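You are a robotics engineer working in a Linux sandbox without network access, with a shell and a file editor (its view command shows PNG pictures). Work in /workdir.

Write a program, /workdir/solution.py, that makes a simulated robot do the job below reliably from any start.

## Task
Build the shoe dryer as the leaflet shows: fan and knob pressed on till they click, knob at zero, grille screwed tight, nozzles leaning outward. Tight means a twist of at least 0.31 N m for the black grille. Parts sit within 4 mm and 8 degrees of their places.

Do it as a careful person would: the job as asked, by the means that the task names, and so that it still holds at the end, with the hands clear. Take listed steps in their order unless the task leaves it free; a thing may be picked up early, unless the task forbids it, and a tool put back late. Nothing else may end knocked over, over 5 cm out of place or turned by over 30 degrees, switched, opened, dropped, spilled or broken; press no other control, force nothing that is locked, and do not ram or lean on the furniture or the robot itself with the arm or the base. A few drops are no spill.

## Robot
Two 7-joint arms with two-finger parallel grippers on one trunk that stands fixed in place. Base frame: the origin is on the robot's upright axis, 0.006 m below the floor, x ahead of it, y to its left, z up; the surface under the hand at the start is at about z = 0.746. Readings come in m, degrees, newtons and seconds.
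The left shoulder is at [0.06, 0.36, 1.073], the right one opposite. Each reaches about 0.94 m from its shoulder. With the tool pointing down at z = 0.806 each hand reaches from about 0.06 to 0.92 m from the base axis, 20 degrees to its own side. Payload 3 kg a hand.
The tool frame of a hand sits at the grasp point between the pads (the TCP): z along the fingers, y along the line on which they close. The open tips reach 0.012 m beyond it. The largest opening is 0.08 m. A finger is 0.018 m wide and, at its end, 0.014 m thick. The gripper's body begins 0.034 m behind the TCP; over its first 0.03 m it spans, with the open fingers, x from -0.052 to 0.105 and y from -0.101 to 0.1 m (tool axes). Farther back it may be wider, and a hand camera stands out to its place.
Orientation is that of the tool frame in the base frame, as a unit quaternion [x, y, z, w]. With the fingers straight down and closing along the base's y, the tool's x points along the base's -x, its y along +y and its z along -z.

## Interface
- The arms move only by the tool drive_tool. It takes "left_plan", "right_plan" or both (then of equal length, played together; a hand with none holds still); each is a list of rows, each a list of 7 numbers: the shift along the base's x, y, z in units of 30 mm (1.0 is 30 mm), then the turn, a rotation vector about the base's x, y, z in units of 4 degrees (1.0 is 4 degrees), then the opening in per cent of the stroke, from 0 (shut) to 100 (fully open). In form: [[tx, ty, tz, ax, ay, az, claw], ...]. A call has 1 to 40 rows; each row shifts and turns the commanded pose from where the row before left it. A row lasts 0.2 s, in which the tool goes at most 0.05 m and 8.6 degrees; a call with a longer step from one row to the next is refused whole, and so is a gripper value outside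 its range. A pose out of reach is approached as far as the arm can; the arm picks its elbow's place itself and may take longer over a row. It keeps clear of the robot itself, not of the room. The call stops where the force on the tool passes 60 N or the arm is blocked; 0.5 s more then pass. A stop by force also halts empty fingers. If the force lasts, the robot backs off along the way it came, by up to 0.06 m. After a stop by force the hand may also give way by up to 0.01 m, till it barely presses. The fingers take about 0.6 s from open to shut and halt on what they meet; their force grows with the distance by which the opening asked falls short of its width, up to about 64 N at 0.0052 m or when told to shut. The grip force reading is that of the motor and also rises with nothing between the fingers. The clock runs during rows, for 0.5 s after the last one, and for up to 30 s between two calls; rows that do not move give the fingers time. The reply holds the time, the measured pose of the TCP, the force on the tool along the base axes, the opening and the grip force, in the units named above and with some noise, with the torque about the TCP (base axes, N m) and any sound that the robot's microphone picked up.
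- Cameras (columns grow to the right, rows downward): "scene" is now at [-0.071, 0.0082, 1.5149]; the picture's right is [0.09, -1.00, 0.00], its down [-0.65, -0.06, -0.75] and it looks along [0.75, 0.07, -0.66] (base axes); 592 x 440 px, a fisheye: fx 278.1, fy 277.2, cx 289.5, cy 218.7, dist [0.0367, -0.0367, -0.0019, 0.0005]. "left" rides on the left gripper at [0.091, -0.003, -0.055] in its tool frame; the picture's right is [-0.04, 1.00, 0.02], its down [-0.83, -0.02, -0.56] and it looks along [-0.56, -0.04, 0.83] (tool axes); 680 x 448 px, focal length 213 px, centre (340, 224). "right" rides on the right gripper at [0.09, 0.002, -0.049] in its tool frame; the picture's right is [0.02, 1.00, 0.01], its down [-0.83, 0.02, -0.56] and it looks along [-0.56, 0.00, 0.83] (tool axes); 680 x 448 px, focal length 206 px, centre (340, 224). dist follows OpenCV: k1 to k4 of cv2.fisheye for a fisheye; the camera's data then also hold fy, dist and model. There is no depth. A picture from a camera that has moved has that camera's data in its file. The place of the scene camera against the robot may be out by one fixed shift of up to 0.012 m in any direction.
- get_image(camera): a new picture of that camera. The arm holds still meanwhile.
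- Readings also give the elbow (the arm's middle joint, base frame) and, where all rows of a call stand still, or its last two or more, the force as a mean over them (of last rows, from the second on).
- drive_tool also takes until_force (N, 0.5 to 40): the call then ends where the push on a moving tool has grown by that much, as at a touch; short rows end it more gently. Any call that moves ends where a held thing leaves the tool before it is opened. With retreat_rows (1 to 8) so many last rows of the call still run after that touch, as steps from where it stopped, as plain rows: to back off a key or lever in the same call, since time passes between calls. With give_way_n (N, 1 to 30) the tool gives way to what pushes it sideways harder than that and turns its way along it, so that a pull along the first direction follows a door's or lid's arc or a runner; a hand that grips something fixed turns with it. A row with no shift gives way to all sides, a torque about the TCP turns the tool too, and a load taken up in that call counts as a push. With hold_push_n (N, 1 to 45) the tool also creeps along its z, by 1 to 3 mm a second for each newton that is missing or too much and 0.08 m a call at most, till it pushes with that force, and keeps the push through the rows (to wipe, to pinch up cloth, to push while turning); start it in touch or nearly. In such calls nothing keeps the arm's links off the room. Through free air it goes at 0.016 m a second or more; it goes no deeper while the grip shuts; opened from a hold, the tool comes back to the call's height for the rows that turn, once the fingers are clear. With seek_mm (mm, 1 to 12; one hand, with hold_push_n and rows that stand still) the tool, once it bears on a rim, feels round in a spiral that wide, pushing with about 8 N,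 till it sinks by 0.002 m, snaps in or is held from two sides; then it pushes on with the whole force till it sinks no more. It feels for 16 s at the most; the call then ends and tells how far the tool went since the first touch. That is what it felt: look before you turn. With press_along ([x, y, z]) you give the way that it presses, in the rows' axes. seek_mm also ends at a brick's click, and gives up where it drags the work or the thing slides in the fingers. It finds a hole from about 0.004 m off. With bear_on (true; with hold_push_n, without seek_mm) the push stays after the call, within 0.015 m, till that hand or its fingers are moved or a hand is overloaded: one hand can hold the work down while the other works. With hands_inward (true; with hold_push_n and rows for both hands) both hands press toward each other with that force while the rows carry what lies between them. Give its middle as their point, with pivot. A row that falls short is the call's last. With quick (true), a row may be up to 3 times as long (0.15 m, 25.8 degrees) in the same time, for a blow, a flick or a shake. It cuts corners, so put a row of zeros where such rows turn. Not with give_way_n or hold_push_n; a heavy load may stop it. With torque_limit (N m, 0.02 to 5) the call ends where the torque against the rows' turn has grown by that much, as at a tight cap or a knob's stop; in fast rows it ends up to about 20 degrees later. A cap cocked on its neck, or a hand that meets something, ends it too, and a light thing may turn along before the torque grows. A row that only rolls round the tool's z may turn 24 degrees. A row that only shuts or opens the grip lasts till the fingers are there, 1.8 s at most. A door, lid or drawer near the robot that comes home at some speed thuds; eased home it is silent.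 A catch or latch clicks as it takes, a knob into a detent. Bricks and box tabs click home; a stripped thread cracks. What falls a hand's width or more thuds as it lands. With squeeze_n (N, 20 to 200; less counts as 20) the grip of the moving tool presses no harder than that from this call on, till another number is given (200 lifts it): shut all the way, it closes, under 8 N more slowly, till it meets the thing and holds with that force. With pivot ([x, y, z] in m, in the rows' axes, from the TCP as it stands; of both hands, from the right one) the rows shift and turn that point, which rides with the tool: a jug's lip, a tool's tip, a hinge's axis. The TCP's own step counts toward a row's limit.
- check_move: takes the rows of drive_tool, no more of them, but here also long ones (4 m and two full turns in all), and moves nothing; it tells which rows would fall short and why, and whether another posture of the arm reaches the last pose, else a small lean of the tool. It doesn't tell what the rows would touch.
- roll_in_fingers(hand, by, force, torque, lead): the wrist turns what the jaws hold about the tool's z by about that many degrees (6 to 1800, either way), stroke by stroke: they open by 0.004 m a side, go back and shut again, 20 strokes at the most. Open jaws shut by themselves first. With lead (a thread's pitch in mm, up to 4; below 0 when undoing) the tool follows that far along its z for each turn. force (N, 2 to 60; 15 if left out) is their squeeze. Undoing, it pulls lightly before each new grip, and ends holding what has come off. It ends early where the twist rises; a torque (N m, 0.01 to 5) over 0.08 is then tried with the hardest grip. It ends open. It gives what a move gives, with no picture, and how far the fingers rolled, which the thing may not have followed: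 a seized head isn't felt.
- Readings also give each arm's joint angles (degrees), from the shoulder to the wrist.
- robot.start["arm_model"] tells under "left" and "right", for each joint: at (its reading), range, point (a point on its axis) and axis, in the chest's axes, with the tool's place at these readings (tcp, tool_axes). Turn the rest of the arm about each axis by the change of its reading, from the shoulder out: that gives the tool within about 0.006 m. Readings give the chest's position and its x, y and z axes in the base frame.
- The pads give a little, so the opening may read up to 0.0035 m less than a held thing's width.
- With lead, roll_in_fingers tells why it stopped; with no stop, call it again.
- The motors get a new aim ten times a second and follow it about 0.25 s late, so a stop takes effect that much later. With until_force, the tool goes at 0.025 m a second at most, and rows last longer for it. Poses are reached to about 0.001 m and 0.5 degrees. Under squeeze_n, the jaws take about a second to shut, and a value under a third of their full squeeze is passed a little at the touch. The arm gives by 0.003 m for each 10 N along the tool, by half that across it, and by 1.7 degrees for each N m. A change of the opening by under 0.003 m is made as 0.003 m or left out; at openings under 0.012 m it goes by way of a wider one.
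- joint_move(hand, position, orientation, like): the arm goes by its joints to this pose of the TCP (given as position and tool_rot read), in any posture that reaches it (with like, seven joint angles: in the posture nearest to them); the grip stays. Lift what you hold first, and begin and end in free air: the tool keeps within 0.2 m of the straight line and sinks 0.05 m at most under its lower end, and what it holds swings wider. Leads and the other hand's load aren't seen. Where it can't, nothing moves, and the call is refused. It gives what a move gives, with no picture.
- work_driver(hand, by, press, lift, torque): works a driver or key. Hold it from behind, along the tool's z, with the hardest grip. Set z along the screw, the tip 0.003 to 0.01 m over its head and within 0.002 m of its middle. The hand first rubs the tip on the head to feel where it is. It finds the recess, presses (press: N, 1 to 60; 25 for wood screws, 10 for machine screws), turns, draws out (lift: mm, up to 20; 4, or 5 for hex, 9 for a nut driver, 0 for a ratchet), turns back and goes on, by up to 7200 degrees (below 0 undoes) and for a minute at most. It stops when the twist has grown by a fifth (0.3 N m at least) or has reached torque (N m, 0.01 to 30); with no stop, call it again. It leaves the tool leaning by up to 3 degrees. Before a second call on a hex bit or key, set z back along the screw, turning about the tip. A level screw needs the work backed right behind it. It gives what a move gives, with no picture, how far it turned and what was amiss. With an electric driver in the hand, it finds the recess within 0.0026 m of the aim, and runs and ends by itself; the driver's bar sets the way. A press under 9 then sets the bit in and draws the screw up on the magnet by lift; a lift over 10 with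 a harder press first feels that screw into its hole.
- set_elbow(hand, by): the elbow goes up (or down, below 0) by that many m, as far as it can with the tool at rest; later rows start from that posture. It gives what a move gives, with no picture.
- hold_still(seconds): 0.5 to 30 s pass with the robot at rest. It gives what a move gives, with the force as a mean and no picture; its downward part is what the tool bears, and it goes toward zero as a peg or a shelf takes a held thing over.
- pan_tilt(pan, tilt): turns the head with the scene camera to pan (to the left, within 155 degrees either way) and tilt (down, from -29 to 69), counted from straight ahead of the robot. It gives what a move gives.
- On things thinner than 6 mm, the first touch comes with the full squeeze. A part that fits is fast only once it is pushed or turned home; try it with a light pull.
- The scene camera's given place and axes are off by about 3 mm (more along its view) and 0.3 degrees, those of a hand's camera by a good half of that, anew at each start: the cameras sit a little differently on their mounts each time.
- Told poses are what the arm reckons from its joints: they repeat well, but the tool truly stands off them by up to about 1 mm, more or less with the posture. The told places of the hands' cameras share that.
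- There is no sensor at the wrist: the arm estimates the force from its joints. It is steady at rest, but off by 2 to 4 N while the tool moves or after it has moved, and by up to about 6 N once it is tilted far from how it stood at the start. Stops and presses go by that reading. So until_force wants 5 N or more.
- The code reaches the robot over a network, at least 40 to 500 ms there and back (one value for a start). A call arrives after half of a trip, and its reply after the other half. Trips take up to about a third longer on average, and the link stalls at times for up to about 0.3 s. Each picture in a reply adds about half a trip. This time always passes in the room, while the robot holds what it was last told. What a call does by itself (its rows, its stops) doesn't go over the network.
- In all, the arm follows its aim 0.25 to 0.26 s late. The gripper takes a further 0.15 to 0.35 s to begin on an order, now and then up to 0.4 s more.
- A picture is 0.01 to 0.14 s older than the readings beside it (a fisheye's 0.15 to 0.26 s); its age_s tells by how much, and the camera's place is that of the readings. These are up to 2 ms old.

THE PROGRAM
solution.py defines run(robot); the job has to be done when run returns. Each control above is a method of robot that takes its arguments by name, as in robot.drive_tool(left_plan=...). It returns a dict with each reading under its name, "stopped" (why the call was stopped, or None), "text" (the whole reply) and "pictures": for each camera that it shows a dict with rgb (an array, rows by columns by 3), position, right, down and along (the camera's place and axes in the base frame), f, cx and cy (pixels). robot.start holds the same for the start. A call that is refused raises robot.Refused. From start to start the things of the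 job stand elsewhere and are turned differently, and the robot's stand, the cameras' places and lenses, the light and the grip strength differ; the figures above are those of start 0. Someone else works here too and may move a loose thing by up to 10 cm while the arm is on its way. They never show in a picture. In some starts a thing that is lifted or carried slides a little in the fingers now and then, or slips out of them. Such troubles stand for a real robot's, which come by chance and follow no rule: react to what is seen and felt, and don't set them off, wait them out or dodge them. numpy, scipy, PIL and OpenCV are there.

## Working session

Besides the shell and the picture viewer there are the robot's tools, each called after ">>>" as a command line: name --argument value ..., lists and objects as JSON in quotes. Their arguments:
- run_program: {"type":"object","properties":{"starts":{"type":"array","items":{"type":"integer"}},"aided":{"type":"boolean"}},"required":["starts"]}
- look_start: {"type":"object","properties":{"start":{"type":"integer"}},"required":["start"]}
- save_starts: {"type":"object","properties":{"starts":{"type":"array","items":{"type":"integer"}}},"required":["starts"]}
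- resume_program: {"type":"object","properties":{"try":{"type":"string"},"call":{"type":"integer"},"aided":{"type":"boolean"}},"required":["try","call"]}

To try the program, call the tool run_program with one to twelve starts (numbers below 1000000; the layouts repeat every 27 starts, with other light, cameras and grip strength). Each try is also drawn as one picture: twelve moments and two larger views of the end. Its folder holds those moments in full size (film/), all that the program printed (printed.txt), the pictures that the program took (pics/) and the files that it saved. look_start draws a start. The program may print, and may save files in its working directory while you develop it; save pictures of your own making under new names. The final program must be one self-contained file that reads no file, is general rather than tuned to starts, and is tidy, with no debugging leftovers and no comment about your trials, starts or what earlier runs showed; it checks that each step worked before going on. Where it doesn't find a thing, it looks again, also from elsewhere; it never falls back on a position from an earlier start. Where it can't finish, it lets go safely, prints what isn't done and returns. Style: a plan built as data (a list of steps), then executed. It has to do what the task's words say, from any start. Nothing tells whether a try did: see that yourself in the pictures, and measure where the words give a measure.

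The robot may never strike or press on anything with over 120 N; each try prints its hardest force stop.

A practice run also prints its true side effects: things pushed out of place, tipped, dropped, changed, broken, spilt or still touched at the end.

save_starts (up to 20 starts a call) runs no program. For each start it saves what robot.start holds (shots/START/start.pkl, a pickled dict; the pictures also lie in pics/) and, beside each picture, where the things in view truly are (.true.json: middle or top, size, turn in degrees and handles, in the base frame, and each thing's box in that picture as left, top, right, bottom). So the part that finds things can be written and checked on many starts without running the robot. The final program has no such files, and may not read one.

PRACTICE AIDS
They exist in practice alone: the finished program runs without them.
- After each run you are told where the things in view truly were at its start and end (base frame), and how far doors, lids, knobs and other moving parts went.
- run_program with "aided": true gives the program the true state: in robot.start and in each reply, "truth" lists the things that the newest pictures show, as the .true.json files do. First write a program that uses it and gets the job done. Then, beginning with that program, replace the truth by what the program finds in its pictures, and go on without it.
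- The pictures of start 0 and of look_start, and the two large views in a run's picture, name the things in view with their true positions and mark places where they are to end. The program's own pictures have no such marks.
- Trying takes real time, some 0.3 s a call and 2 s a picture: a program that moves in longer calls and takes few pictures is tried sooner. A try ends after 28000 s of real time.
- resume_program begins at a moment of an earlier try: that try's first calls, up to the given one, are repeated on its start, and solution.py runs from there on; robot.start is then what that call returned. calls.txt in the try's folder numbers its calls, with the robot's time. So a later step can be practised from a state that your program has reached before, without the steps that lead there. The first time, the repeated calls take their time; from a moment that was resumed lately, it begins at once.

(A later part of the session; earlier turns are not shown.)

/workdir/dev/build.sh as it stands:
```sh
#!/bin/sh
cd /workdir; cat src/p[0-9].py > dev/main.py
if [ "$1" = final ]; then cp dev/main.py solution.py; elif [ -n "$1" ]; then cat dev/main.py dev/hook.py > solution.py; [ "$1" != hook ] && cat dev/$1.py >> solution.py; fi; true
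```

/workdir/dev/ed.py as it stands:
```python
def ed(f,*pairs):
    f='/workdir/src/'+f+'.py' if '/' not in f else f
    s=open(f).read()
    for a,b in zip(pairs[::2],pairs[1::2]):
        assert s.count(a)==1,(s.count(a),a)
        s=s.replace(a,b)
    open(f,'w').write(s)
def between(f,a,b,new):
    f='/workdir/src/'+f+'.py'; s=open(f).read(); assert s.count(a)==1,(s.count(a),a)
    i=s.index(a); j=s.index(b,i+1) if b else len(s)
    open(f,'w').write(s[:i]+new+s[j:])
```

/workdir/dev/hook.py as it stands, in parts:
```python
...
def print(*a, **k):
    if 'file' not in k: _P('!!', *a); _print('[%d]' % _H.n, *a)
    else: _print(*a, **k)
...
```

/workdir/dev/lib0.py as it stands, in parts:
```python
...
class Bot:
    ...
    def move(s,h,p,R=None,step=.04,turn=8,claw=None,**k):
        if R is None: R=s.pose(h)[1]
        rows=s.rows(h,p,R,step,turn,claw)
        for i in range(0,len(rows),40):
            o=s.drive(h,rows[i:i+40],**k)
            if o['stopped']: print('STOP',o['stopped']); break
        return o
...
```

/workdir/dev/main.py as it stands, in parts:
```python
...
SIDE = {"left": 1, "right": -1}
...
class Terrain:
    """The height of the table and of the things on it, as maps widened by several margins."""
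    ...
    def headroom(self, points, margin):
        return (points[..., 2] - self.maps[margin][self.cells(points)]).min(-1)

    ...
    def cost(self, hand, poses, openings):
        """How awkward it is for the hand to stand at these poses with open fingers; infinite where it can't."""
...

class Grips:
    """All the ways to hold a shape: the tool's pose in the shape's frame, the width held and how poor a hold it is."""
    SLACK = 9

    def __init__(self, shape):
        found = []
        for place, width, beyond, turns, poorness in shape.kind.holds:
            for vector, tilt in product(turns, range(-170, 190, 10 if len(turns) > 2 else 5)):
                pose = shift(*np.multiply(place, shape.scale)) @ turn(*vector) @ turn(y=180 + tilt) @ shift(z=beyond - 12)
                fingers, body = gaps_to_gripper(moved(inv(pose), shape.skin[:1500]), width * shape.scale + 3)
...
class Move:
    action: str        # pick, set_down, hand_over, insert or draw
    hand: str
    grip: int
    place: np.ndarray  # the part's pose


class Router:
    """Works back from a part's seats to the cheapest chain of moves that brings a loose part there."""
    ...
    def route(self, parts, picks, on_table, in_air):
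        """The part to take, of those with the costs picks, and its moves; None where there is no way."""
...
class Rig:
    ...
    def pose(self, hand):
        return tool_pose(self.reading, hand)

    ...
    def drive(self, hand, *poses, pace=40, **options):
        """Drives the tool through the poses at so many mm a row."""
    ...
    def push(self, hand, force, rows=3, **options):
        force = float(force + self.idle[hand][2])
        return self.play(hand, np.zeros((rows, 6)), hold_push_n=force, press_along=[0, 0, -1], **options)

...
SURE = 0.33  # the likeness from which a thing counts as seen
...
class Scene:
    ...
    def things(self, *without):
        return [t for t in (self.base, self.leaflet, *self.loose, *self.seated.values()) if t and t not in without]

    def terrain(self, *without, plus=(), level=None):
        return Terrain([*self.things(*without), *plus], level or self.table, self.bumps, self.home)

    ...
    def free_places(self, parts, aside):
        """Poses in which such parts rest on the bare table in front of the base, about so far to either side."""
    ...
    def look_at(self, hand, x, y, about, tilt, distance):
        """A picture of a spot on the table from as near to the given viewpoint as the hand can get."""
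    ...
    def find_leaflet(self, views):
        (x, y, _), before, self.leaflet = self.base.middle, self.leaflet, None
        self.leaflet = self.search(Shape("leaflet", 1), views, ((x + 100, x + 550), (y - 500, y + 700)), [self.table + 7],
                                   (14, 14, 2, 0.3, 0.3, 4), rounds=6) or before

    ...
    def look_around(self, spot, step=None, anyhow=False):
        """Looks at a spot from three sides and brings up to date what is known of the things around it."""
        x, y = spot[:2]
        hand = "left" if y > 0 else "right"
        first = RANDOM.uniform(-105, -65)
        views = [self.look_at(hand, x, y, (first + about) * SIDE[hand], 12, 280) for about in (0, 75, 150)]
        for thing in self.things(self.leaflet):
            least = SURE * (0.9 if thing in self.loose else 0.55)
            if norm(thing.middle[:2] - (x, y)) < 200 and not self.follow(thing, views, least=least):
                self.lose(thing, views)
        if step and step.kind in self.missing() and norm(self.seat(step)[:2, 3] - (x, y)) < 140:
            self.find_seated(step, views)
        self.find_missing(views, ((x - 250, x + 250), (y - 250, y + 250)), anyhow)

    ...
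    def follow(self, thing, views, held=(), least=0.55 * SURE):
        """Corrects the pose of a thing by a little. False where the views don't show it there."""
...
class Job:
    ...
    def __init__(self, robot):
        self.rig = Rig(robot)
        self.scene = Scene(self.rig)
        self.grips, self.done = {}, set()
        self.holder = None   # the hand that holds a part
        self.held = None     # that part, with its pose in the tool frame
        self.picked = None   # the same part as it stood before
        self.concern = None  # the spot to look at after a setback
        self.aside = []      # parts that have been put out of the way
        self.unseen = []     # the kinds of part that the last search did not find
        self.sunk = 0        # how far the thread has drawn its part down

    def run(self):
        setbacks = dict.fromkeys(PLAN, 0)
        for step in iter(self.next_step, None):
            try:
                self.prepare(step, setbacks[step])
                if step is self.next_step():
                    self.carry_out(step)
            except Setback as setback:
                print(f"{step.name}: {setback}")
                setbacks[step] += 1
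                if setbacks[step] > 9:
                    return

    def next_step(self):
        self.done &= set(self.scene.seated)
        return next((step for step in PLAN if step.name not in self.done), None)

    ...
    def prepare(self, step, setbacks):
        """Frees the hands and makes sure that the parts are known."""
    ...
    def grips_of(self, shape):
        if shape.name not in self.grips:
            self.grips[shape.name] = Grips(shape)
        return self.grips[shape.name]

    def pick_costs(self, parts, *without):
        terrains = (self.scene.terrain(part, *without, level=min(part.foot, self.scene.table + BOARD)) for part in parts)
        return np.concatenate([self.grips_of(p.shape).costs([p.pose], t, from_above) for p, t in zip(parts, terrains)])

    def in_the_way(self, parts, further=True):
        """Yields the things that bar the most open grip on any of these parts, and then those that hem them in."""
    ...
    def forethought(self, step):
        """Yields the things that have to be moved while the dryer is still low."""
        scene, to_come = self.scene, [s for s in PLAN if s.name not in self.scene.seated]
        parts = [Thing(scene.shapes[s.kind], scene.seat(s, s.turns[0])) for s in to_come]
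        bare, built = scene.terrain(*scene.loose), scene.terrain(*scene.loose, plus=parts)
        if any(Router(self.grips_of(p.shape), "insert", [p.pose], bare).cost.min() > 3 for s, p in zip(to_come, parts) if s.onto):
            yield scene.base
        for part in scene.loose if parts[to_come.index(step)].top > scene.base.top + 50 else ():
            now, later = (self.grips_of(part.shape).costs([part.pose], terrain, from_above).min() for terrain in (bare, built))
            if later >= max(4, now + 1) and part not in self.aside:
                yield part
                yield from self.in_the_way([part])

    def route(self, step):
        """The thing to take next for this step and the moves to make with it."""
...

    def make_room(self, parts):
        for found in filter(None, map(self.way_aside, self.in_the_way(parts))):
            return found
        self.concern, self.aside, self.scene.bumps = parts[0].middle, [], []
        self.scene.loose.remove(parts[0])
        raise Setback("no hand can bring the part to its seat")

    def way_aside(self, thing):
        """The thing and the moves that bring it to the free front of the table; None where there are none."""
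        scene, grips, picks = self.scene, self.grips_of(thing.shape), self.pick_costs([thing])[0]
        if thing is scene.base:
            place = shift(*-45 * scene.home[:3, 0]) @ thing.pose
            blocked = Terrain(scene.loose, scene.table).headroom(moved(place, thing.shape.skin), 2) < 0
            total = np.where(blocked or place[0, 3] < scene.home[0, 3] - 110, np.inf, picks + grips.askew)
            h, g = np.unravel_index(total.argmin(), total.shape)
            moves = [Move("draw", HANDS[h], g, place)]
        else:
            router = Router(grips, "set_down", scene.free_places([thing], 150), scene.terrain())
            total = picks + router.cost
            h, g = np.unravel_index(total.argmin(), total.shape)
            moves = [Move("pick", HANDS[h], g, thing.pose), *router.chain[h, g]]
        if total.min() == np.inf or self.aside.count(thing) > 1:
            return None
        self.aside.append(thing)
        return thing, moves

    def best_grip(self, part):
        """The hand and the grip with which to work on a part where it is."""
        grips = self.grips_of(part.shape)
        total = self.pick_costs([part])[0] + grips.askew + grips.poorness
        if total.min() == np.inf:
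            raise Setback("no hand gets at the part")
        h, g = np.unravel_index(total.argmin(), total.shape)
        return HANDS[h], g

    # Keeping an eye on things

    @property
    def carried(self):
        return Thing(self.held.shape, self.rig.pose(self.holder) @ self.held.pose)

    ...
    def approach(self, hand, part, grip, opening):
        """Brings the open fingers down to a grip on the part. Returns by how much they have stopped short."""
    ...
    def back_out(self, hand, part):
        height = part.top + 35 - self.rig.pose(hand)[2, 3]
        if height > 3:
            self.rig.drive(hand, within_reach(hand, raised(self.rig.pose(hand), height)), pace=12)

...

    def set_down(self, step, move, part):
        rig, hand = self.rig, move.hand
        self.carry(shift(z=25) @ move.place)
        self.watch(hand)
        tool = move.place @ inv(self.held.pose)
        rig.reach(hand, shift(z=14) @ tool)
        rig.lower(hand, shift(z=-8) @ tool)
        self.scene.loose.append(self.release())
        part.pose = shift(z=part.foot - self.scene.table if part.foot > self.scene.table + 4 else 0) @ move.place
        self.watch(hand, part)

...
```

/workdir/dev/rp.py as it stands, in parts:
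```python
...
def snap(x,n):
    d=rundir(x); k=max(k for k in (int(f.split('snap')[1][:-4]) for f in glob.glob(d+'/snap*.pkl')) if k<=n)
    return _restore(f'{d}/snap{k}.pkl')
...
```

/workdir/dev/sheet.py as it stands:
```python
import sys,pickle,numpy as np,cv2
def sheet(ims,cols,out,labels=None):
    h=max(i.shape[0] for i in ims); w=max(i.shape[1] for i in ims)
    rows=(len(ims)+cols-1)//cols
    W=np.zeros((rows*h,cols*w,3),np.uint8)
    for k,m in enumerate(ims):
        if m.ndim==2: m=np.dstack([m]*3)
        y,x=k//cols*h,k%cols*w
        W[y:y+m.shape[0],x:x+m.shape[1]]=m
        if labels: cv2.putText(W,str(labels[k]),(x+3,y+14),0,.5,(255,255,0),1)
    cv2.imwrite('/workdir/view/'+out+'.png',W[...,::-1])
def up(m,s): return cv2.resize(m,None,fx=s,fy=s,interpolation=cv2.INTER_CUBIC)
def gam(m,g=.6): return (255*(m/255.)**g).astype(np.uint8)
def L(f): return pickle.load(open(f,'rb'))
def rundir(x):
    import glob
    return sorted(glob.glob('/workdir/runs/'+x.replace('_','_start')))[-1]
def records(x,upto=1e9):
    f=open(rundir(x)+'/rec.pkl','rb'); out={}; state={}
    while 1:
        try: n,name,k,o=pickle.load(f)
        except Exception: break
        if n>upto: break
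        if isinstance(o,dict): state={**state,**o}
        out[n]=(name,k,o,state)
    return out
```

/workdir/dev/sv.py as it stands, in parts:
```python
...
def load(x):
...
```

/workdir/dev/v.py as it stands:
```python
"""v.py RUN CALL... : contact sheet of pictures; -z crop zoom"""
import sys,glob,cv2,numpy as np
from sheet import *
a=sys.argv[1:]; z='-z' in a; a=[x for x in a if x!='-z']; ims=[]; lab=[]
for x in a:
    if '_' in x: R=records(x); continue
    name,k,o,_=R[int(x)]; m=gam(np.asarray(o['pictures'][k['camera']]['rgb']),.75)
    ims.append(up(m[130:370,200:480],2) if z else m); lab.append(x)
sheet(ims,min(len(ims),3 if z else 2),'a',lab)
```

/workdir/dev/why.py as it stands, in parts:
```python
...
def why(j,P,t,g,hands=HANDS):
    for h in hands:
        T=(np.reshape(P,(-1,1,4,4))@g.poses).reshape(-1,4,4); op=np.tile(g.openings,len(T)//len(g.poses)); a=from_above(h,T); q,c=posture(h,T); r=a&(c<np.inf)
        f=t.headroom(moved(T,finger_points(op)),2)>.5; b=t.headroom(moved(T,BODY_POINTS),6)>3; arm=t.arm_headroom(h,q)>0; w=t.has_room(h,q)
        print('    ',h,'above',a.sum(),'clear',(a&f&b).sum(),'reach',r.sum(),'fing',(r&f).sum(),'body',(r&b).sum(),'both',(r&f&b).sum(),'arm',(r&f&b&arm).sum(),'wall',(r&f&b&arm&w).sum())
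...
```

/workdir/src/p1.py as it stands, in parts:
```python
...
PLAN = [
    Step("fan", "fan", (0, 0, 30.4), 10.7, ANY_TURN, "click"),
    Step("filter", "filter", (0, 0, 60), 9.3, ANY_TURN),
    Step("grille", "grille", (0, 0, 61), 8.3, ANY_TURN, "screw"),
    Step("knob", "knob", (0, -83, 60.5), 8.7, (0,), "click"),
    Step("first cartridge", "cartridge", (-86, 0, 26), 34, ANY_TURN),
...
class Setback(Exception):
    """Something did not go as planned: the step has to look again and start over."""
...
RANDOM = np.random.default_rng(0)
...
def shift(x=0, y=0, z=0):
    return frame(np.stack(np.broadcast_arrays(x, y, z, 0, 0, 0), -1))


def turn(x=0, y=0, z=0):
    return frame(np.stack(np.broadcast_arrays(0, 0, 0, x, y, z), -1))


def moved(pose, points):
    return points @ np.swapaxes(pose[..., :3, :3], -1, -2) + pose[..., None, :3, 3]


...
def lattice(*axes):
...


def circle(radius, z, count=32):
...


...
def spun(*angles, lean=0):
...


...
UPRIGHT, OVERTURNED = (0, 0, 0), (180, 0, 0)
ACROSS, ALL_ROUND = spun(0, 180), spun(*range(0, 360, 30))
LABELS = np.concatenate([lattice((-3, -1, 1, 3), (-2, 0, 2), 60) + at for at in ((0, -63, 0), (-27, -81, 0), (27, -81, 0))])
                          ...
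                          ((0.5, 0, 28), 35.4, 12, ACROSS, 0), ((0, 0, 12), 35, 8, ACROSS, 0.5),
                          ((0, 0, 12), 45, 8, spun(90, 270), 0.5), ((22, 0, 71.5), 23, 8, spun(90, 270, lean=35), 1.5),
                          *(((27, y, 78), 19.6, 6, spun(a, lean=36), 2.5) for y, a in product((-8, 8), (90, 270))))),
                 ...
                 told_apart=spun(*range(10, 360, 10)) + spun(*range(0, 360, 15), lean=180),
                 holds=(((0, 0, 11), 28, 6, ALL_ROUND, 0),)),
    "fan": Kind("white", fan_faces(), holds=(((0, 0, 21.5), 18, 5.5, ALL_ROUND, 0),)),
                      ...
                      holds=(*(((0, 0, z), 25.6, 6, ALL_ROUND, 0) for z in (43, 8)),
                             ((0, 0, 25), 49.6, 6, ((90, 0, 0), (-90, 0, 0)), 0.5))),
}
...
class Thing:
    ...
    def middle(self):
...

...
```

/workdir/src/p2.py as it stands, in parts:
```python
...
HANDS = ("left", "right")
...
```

```bash
cd /workdir/dev; python3 - <<'E'
from ed import *
ed('p1','''holds=(((0, 0, 11), 28, 6, ALL_ROUND, 0),)),''','''holds=(((0, 0, 11), 28, 6, ALL_ROUND, 0), ((0, 0, 8.3), 17, 4, BY_THE_ENDS, 1))),''',
'''49.6, 6, ((90, 0, 0), (-90, 0, 0)), 0.5)''','''49.6, 6, BY_THE_ENDS, 0.5)''',
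'''ACROSS, ALL_ROUND = spun(0, 180), spun(*range(0, 360, 30))''','''ACROSS, ALL_ROUND, BY_THE_ENDS = spun(0, 180), spun(*range(0, 360, 30)), ((90, 0, 0), (-90, 0, 0))''',
'''((22, 0, 71.5), 23, 8,''','''((22, 0, 71.5), 24, 8,''')
ed('p4','''        first = RANDOM.uniform(-105, -65)
        views = [self.look_at(hand, x, y, (first + about) * SIDE[hand], 12, 280) for about in (0, 75, 150)]
        for thing in self.things(self.leaflet):
            least = SURE * (0.9 if thing in self.loose else 0.55)
            if norm(thing.middle[:2] - (x, y)) < 200 and not self.follow(thing, views, least=least):
''','''        views = [self.look_at(hand, x, y, about * SIDE[hand], 12, RANDOM.uniform(210, 280))
                 for about in RANDOM.uniform(-105, -65) + np.array([0, 75, 150])]
        for thing in self.things(self.leaflet):
            distance = norm(thing.middle[:2] - (x, y))
            least = SURE * (0.55 if thing not in self.loose else 1.6 if distance < 20 else 0.9)
            if distance < 200 and not self.follow(thing, views, least=least):
''',
'''        self.grips, self.done = {}, set()
''','''        self.grips, self.done, self.setbacks = {}, set(), dict.fromkeys(PLAN, 0)
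''',
'''        setbacks = dict.fromkeys(PLAN, 0)
        for step in iter(self.next_step, None):
            try:
                self.prepare(step, setbacks[step])''','''        for step in iter(self.next_step, None):
            try:
                self.prepare(step, self.setbacks[step])''',
'''                setbacks[step] += 1
                if setbacks[step] > 9:''','''                self.setbacks[step] += 1
                if self.setbacks[step] > 9:''',
'''            if later >= max(4, now + 1) and part not in self.aside:''','''            if later >= max(4, now + 1) and self.setbacks[step] < 5:''')
E
./build.sh; cat why.py; cat rs.sh; sed -n 48,94p hook.py
```

```text
"""why.py RUN_S CALL: explains the routing at a snapshot"""
from rp import *
from rp import _H
np.set_printoptions(precision=0,suppress=True)
def why(j,P,t,g,hands=HANDS):
    for h in hands:
        T=(np.reshape(P,(-1,1,4,4))@g.poses).reshape(-1,4,4); op=np.tile(g.openings,len(T)//len(g.poses)); a=from_above(h,T); q,c=posture(h,T); r=a&(c<np.inf)
        f=t.headroom(moved(T,finger_points(op)),2)>.5; b=t.headroom(moved(T,BODY_POINTS),6)>3; arm=t.arm_headroom(h,q)>0; w=t.has_room(h,q)
        print('    ',h,'above',a.sum(),'clear',(a&f&b).sum(),'reach',r.sum(),'fing',(r&f).sum(),'body',(r&b).sum(),'both',(r&f&b).sum(),'arm',(r&f&b&arm).sum(),'wall',(r&f&b&arm&w).sum())
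if __name__=='__main__':
    j=snap(sys.argv[1],int(sys.argv[2])); sc=j.scene; st=j.next_step(); g=j.grips_of(sc.shapes[st.kind])
    print(st.name,'base',sc.base.middle,'leaflet',sc.leaflet and sc.leaflet.pose[:3,3],'bumps',len(sc.bumps)); print(*[f'{t.shape.name[:5]}{t.middle}' for t in sc.loose]); why(j,sc.seat(st,st.turns),sc.terrain(),g)
    for p in sc.loose:
        if p.shape.name==st.kind:
            print('  ',p.middle,j.pick_costs([p]).min()); why(j,p.pose,sc.terrain(p,level=min(p.foot,sc.table+8)),g)
            print('   way',[(t.shape.name,t.middle,j.pick_costs([t]).min().round(1)) for t in j.in_the_way([p])])
#!/bin/bash
# rs.sh RUN_START CALL [max setbacks]
cat > /workdir/dev/r.py <<F
_H.resume='/workdir/runs/${1/_/_start}/snap$2.pkl'
_pr = Job.prepare; _cnt = [0]
def _prep(self, step, setbacks):
    _cnt[0] += setbacks > 0
    if _cnt[0] > ${3:-0}: raise SystemExit
    _pr(self, step, setbacks)
Job.prepare = _prep
F
/workdir/dev/build.sh r
def likeness(thing, *a, **k):
    r = _lk(thing, *a, **k); _H.prev, _H.last = _H.last, r
    return r
def _snap(self, step, setbacks):
    _H.job = self; robot = self.rig.robot; self.rig.robot = None; g = self.grips; self.grips = {}
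    _pk.dump(_plain((self, RANDOM.bit_generator.state)), open(f'snap{_H.n}.pkl', 'wb')); self.rig.robot = robot; self.grips = g
    _P('== STEP', step.name, setbacks, 'call', _H.n, 't', _H.t, 'cpu %.0f' % _tm.process_time())
def _plain(o, memo=None):
    import io
    class P(_pk.Pickler):
        def persistent_id(s, x):
            if isinstance(x, type) and globals().get(x.__name__) is x and x.__module__ == Job.__module__: return ('cls', x.__name__)
            if isinstance(x, Kind): return ('kind', [k for k in KINDS if KINDS[k] is x][0])
    b = io.BytesIO(); P(b).dump(o); return b.getvalue()
def _restore(path):
    import io
    class U(_pk.Unpickler):
        def persistent_load(s, p): return globals()[p[1]] if p[0] == 'cls' else KINDS[p[1]]
    job, state = U(io.BytesIO(_pk.load(open(path, 'rb')))).load(); RANDOM.bit_generator.state = state
    return job
_wrap(Job, 'prepare', _snap)
def _route(self, r, c, step, *a, **k):
    if r: _P('  ROUTE', r[0].shape.name, r[0].middle, *['%s %s g%d lean%.0f' % (m.action, m.hand, m.grip, angle((m.place @ self.grips[r[0].shape.name].poses[m.grip])[:3, 2], DOWN[:3, 2])) for m in r[1]])
_wrap(Job, 'route', None, _route)
_wrap(Job, 'follow_held', lambda s, *a, **k: s.held.pose.copy(), lambda s, r, c, *a, **k: _P('      held', s.held.shape.name, _H.prev and round(float(_H.prev), 2), _H.last and round(float(_H.last), 2), way(c, s.held.pose), _err(s.carried)))
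_wrap(Scene, 'follow', lambda s, t, *a, **k: t.pose.copy(), lambda s, r, c, t, *a, **k: _P('      follow', t.shape.name, _H.last and round(float(_H.last), 2), way(c, t.pose), _err(t), '' if r else 'LOST'))
_wrap(Scene, 'search', None, lambda s, r, c, shape, *a, **k: _P('      search', shape.name, r and (r.middle, _err(r))))
_wrap(Scene, 'survey', None, lambda s, r, c: _P('  SURVEY scale %.4f table %.1f' % (s.base.shape.scale, s.table), *[way(np.eye(4), m) for m in s.rig.mounts.values()], s.missing()))
_wrap(Job, 'gauge', None, lambda s, r, c, step, hand, part: _P('      gauge %.1f' % (part.foot - s.scene.seat(step)[2, 3])))
_wrap(Rig, 'lower', None, lambda s, r, c, *a, **k: _P('      short %.1f' % r))
_print = print
def print(*a, **k):
    if 'file' not in k: _P('!!', *a); _print('[%d]' % _H.n, *a)
    else: _print(*a, **k)
_run = run
def run(robot):
    if _H.resume:
        _H.n = int(_H.resume.split('snap')[1][:-4]); job = _restore(_H.resume); init = Job.__init__
        def again(self, r):
            init(self, r); fresh = self.__dict__.copy(); self.__dict__.update(job.__dict__)
            for part in ('rig', 'scene'):
                for key, v in fresh[part].__dict__.items(): getattr(self, part).__dict__.setdefault(key, v)
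            self.rig.robot = r
        Job.__init__ = again
    _run(_Rec(robot))
    print('time', _H.t, 'cpu %.0f' % _tm.process_time())
_gs = ground_stays
```

```bash
cd /workdir/dev; sed -i 's/^    return _restore(f.{d}\/snap{k}.pkl.)/    j=_restore(f"{d}\/snap{k}.pkl"); j.__dict__.setdefault("setbacks",dict.fromkeys(PLAN,0)); return j/' rp.py; cat > t8.py <<'E'
from sv import *
from why import why
x=sys.argv[1]; s,vs=load(x); s.find_leaflet(vs)
j=snap(x,int(sys.argv[2])); sc=j.scene; sc.leaflet=s.leaflet; st=j.next_step(); g=j.grips_of(sc.shapes[st.kind])
print(st.name,sc.base.middle,sc.leaflet.pose[:3,3])
for p in sc.loose:
    if p.shape.name==st.kind:
        print('  ',p.middle,p.pose[:3,2]*100,j.pick_costs([p]).min()); why(j,p.pose,sc.terrain(p,level=min(p.foot,sc.table+8)),g)
r=j.route(st); print(r[0].middle,[(m.action,m.hand) for m in r[1]])
E
grep "^== STEP" ../runs/037_start51/log.txt | cut -c1-50 | sed -n 6,11p; python3 t8.py 037_51 358
```

```text
== STEP first cartridge 1 call 225 t 366.4 cpu 55
== STEP second cartridge 0 call 268 t 435.6 cpu 58
== STEP first long duct 0 call 334 t 537.5 cpu 72
== STEP second long duct 0 call 359 t 572.2 cpu 77
== STEP second long duct 1 call 359 t 572.2 cpu 93
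== STEP second long duct 2 call 374 t 614.5 cpu 10
first long duct [665. 305. 791.] [830. 530. 754.]
   [887. 240. 763.] [  -1. -100.   -0.] inf
     left above 174 clear 6 reach 0 fing 0 body 0 both 0 arm 0 wall 0
     right above 174 clear 6 reach 0 fing 0 body 0 both 0 arm 0 wall 0
   [828.  57. 826.] [  0.  -0. 100.] 0.1447812121389624
     left above 280 clear 246 reach 110 fing 110 body 93 both 93 arm 93 wall 93
     right above 280 clear 246 reach 22 fing 22 body 20 both 20 arm 20 wall 20
[828.  57. 826.] [('pick', 'left'), ('insert', 'left')]
```

```bash
cd /workdir/dev; cat >> t8.py <<'E'
E
sed -i 's/^r=j.route(st)/print(*[f"{t.shape.name[:5]}{t.middle}{t.top:.0f}" for t in sc.loose])\nr=j.route(st)/' t8.py; python3 t8.py 037_51 359 2>&1 | tail -12; grep " img " ../runs/037_start51/log.txt | awk '$1>359 && $1<392{print $1}' | tr '\n' ' '
```

```text
second long duct [665. 305. 791.] [830. 530. 754.]
nozzl[669. 522. 808.]858 nozzl[642. 649. 808.]858 nozzl[733. 552. 808.]858 nozzl[718. 707. 807.]858 short[743.  52. 796.]835 short[717. 134. 796.]835
Traceback (most recent call last):
  File "/workdir/dev/t8.py", line 10, in <module>
    r=j.route(st); print(r[0].middle,[(m.action,m.hand) for m in r[1]])
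  File "/workdir/dev/main.py", line 1390, in route
    raise Setback("the part is not to be seen")
rp.Setback: the part is not to be seen
369 372 374 387 389 391 
```

```bash
cd /workdir/dev; python3 v.py 037_51 369 372; cat > t9.py <<'E'
from sv import *
from why import why
x='037_51'; s,vs=load(x); s.find_leaflet(vs)
p=[t for t in snap(x,358).scene.loose if t.shape.name=='long duct'][0]
j=snap(x,359); sc=j.scene; sc.leaflet=s.leaflet; st=j.next_step(); g=j.grips_of(sc.shapes[st.kind]); p.shape=sc.shapes[st.kind]; sc.loose.append(p)
print(p.pose[:3,:3]*100,p.foot,sc.table)
why(j,p.pose,sc.terrain(p,level=min(p.foot,sc.table+8)),g)
why(j,p.pose,sc.terrain(p,sc.leaflet,level=min(p.foot,sc.table+8)),g)
why(j,p.pose,sc.terrain(*sc.loose,level=min(p.foot,sc.table+8)),g)
why(j,p.pose,Terrain([],p.foot),g)
r=j.route(st); print(r[0].middle,[(m.action,m.hand) for m in r[1]])
E
python3 t9.py 2>&1 | tail -16
```

```text
     right above 174 clear 12 reach 0 fing 0 body 0 both 0 arm 0 wall 0
     left above 174 clear 34 reach 0 fing 0 body 0 both 0 arm 0 wall 0
     right above 174 clear 34 reach 0 fing 0 body 0 both 0 arm 0 wall 0
     left above 174 clear 12 reach 0 fing 0 body 0 both 0 arm 0 wall 0
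     right above 174 clear 12 reach 0 fing 0 body 0 both 0 arm 0 wall 0
     left above 174 clear 76 reach 0 fing 0 body 0 both 0 arm 0 wall 0
     right above 174 clear 76 reach 0 fing 0 body 0 both 0 arm 0 wall 0
Traceback (most recent call last):
  File "/workdir/dev/t9.py", line 11, in <module>
    r=j.route(st); print(r[0].middle,[(m.action,m.hand) for m in r[1]])
  File "/workdir/dev/main.py", line 1400, in route
    return router.route(parts, self.pick_costs(parts), on_table, in_air) or self.make_room(parts)
                                                                            ~~~~~~~~~~~~~~^^^^^^^
  File "/workdir/dev/main.py", line 1407, in make_room
    raise Setback("no hand can bring the part to its seat")
rp.Setback: no hand can bring the part to its seat
```

View /workdir/view/a.png

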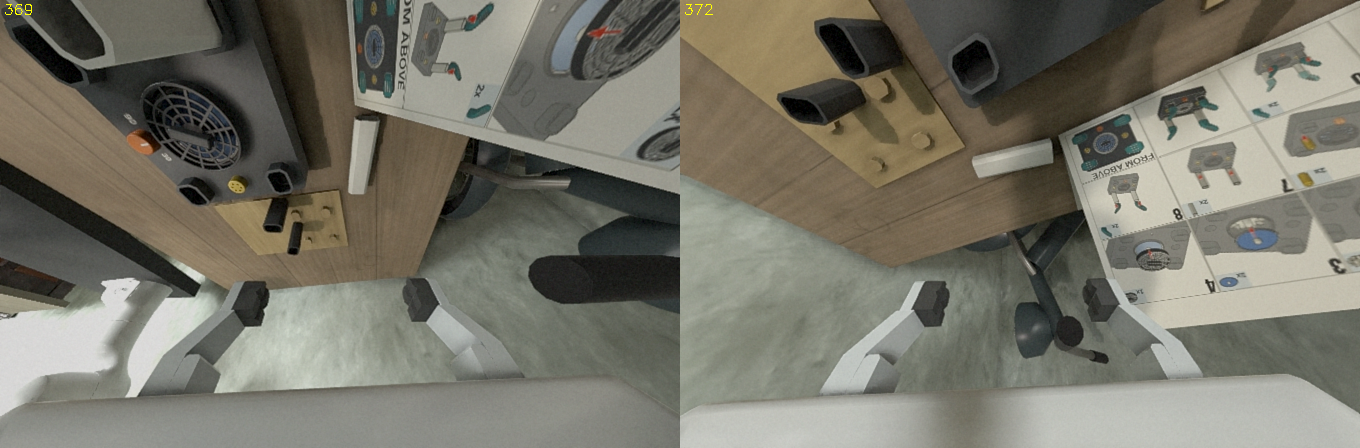

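```bash
cd /workdir/dev; python3 - <<'E'
from ed import *
ed('p3','''# pick, set_down, hand_over, insert or draw''','''# pick, set_down, hand_over, insert, draw or drag''',
'''class Grips:
''','''def pokes(part):
    """Tool poses, upright and leaning every way, in which the shut fingertips rest on top of the part."""
    skin = moved(part.pose, part.shape.skin)
    crest = skin[np.argmax(skin[:, 2] - 0.25 * norm(skin[:, :2] - part.middle[:2], axis=1))]
    about, lean = lattice(range(0, 360, 15), (-30, -15, 0, 15, 30, 45)).T
    return shift(*crest) @ turn(z=about) @ turn(y=180 + lean) @ shift(9 * np.sign(lean), 0, -12)


class Grips:
''')
between('p4','    def make_room(','    def best_grip(','''    def make_room(self, parts):
        for found in filter(None, map(self.way_aside, [*self.in_the_way(parts), *parts])):
            return found
        self.concern, self.aside, self.scene.bumps = parts[0].middle, [], []
        self.scene.loose.remove(parts[0])
        raise Setback("no hand can bring the part to its seat")

    def way_aside(self, thing):
        """The thing and the moves that bring it toward the free front of the table; None where there are none."""
        if self.aside.count(thing) > 1:
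            return None
        scene, grips, picks = self.scene, self.grips_of(thing.shape), self.pick_costs([thing])[0]
        if thing is scene.base:
            place = shift(*-45 * scene.home[:3, 0]) @ thing.pose
            blocked = Terrain(scene.loose, scene.table).headroom(moved(place, thing.shape.skin), 2) < 0
            total = np.where(blocked or place[0, 3] < scene.home[0, 3] - 110, np.inf, picks + grips.askew)
            h, g = np.unravel_index(total.argmin(), total.shape)
            moves = [Move("draw", HANDS[h], g, place)]
        elif picks.min() == np.inf and thing.top < scene.table + 50:
            offset, tools, terrain = self.way_out(thing), pokes(thing), scene.terrain(thing)
            total = np.array([sum(terrain.cost(hand, at @ tools, np.zeros(len(tools))) for at in (np.eye(4), shift(*offset)))
                              for hand in HANDS]) + np.where(offset.any(), 5 * tools[:, 2, 2], np.inf)
            h, g = np.unravel_index(total.argmin(), total.shape)
            moves = [Move("drag", HANDS[h], g, shift(*offset) @ thing.pose)]
        else:
            router = Router(grips, "set_down", scene.free_places([thing], 150), scene.terrain())
            total = picks + router.cost
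            h, g = np.unravel_index(total.argmin(), total.shape)
            moves = [Move("pick", HANDS[h], g, thing.pose), *router.chain[h, g]]
        if total.min() == np.inf:
            return None
        self.aside.append(thing)
        return thing, moves

    def way_out(self, part):
        """The free shift over the table after which a part is easiest to take, with and without the things around it."""
        scene = self.scene
        terrains = scene.terrain(part, level=part.foot), Terrain(filter(None, [scene.leaflet]), part.foot, home=scene.home)
        offsets = np.concatenate([np.zeros((1, 3)), *(circle(length, 0, 16) for length in (30, 50, 70, 100))])
        swept = moved(part.pose, part.shape.skin[:300]) + np.multiply.outer((0.25, 0.5, 0.75, 1), offsets[:, None])
        offsets = offsets[(terrains[0].headroom(swept, 6).min(0) > -3) | ~offsets.any(1)]
        costs = [self.grips_of(part.shape).costs(shift(*offsets.T) @ part.pose, t, from_above).min((1, 2)) for t in terrains]
        return offsets[np.argmin(np.minimum(costs, 12).sum(0) + norm(offsets, axis=1) / 100)]

''')
ed('p4','''    def set_down(self''','''    def drag(self, step, move, part):
        """Slides a part that can't be gripped over the table, under the shut fingertips."""
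        rig, hand = self.rig, move.hand
        self.approach(hand, part, inv(part.pose) @ shift(z=-4) @ pokes(part)[move.grip], 0)
        rig.push(hand, 8)
        rig.drive(hand, shift(*(move.place - part.pose)[:2, 3]) @ rig.pose(hand), pace=3, hold_push_n=8, press_along=[0, 0, -1])
        part.pose = move.place
        self.back_out(hand, part)
        self.scene.look_around(part.middle, anyhow=True)

    def set_down(self''')
E
./build.sh; time python3 t9.py 2>&1 | tail -3;  cat > r.py <<'E'
E
```

```text
     left above 174 clear 76 reach 0 fing 0 body 0 both 0 arm 0 wall 0
     right above 174 clear 76 reach 0 fing 0 body 0 both 0 arm 0 wall 0
[887. 240. 763.] [('drag', 'left')]
real	0m6.302s
user	0m6.171s
sys	0m0.126s
```

```bash
cd /workdir/dev; ./build.sh hook; df -h /workdir | tail -1; rm -rf ../runs/01[3-9]_* ../runs/02[0-9]_*/pics ../runs/02[0-9]_*/rec.pkl; df -h /workdir | tail -1
```

```text
/dev/vda        252G   24G   58G  30% /
/dev/vda        252G   18G   64G  22% /
```

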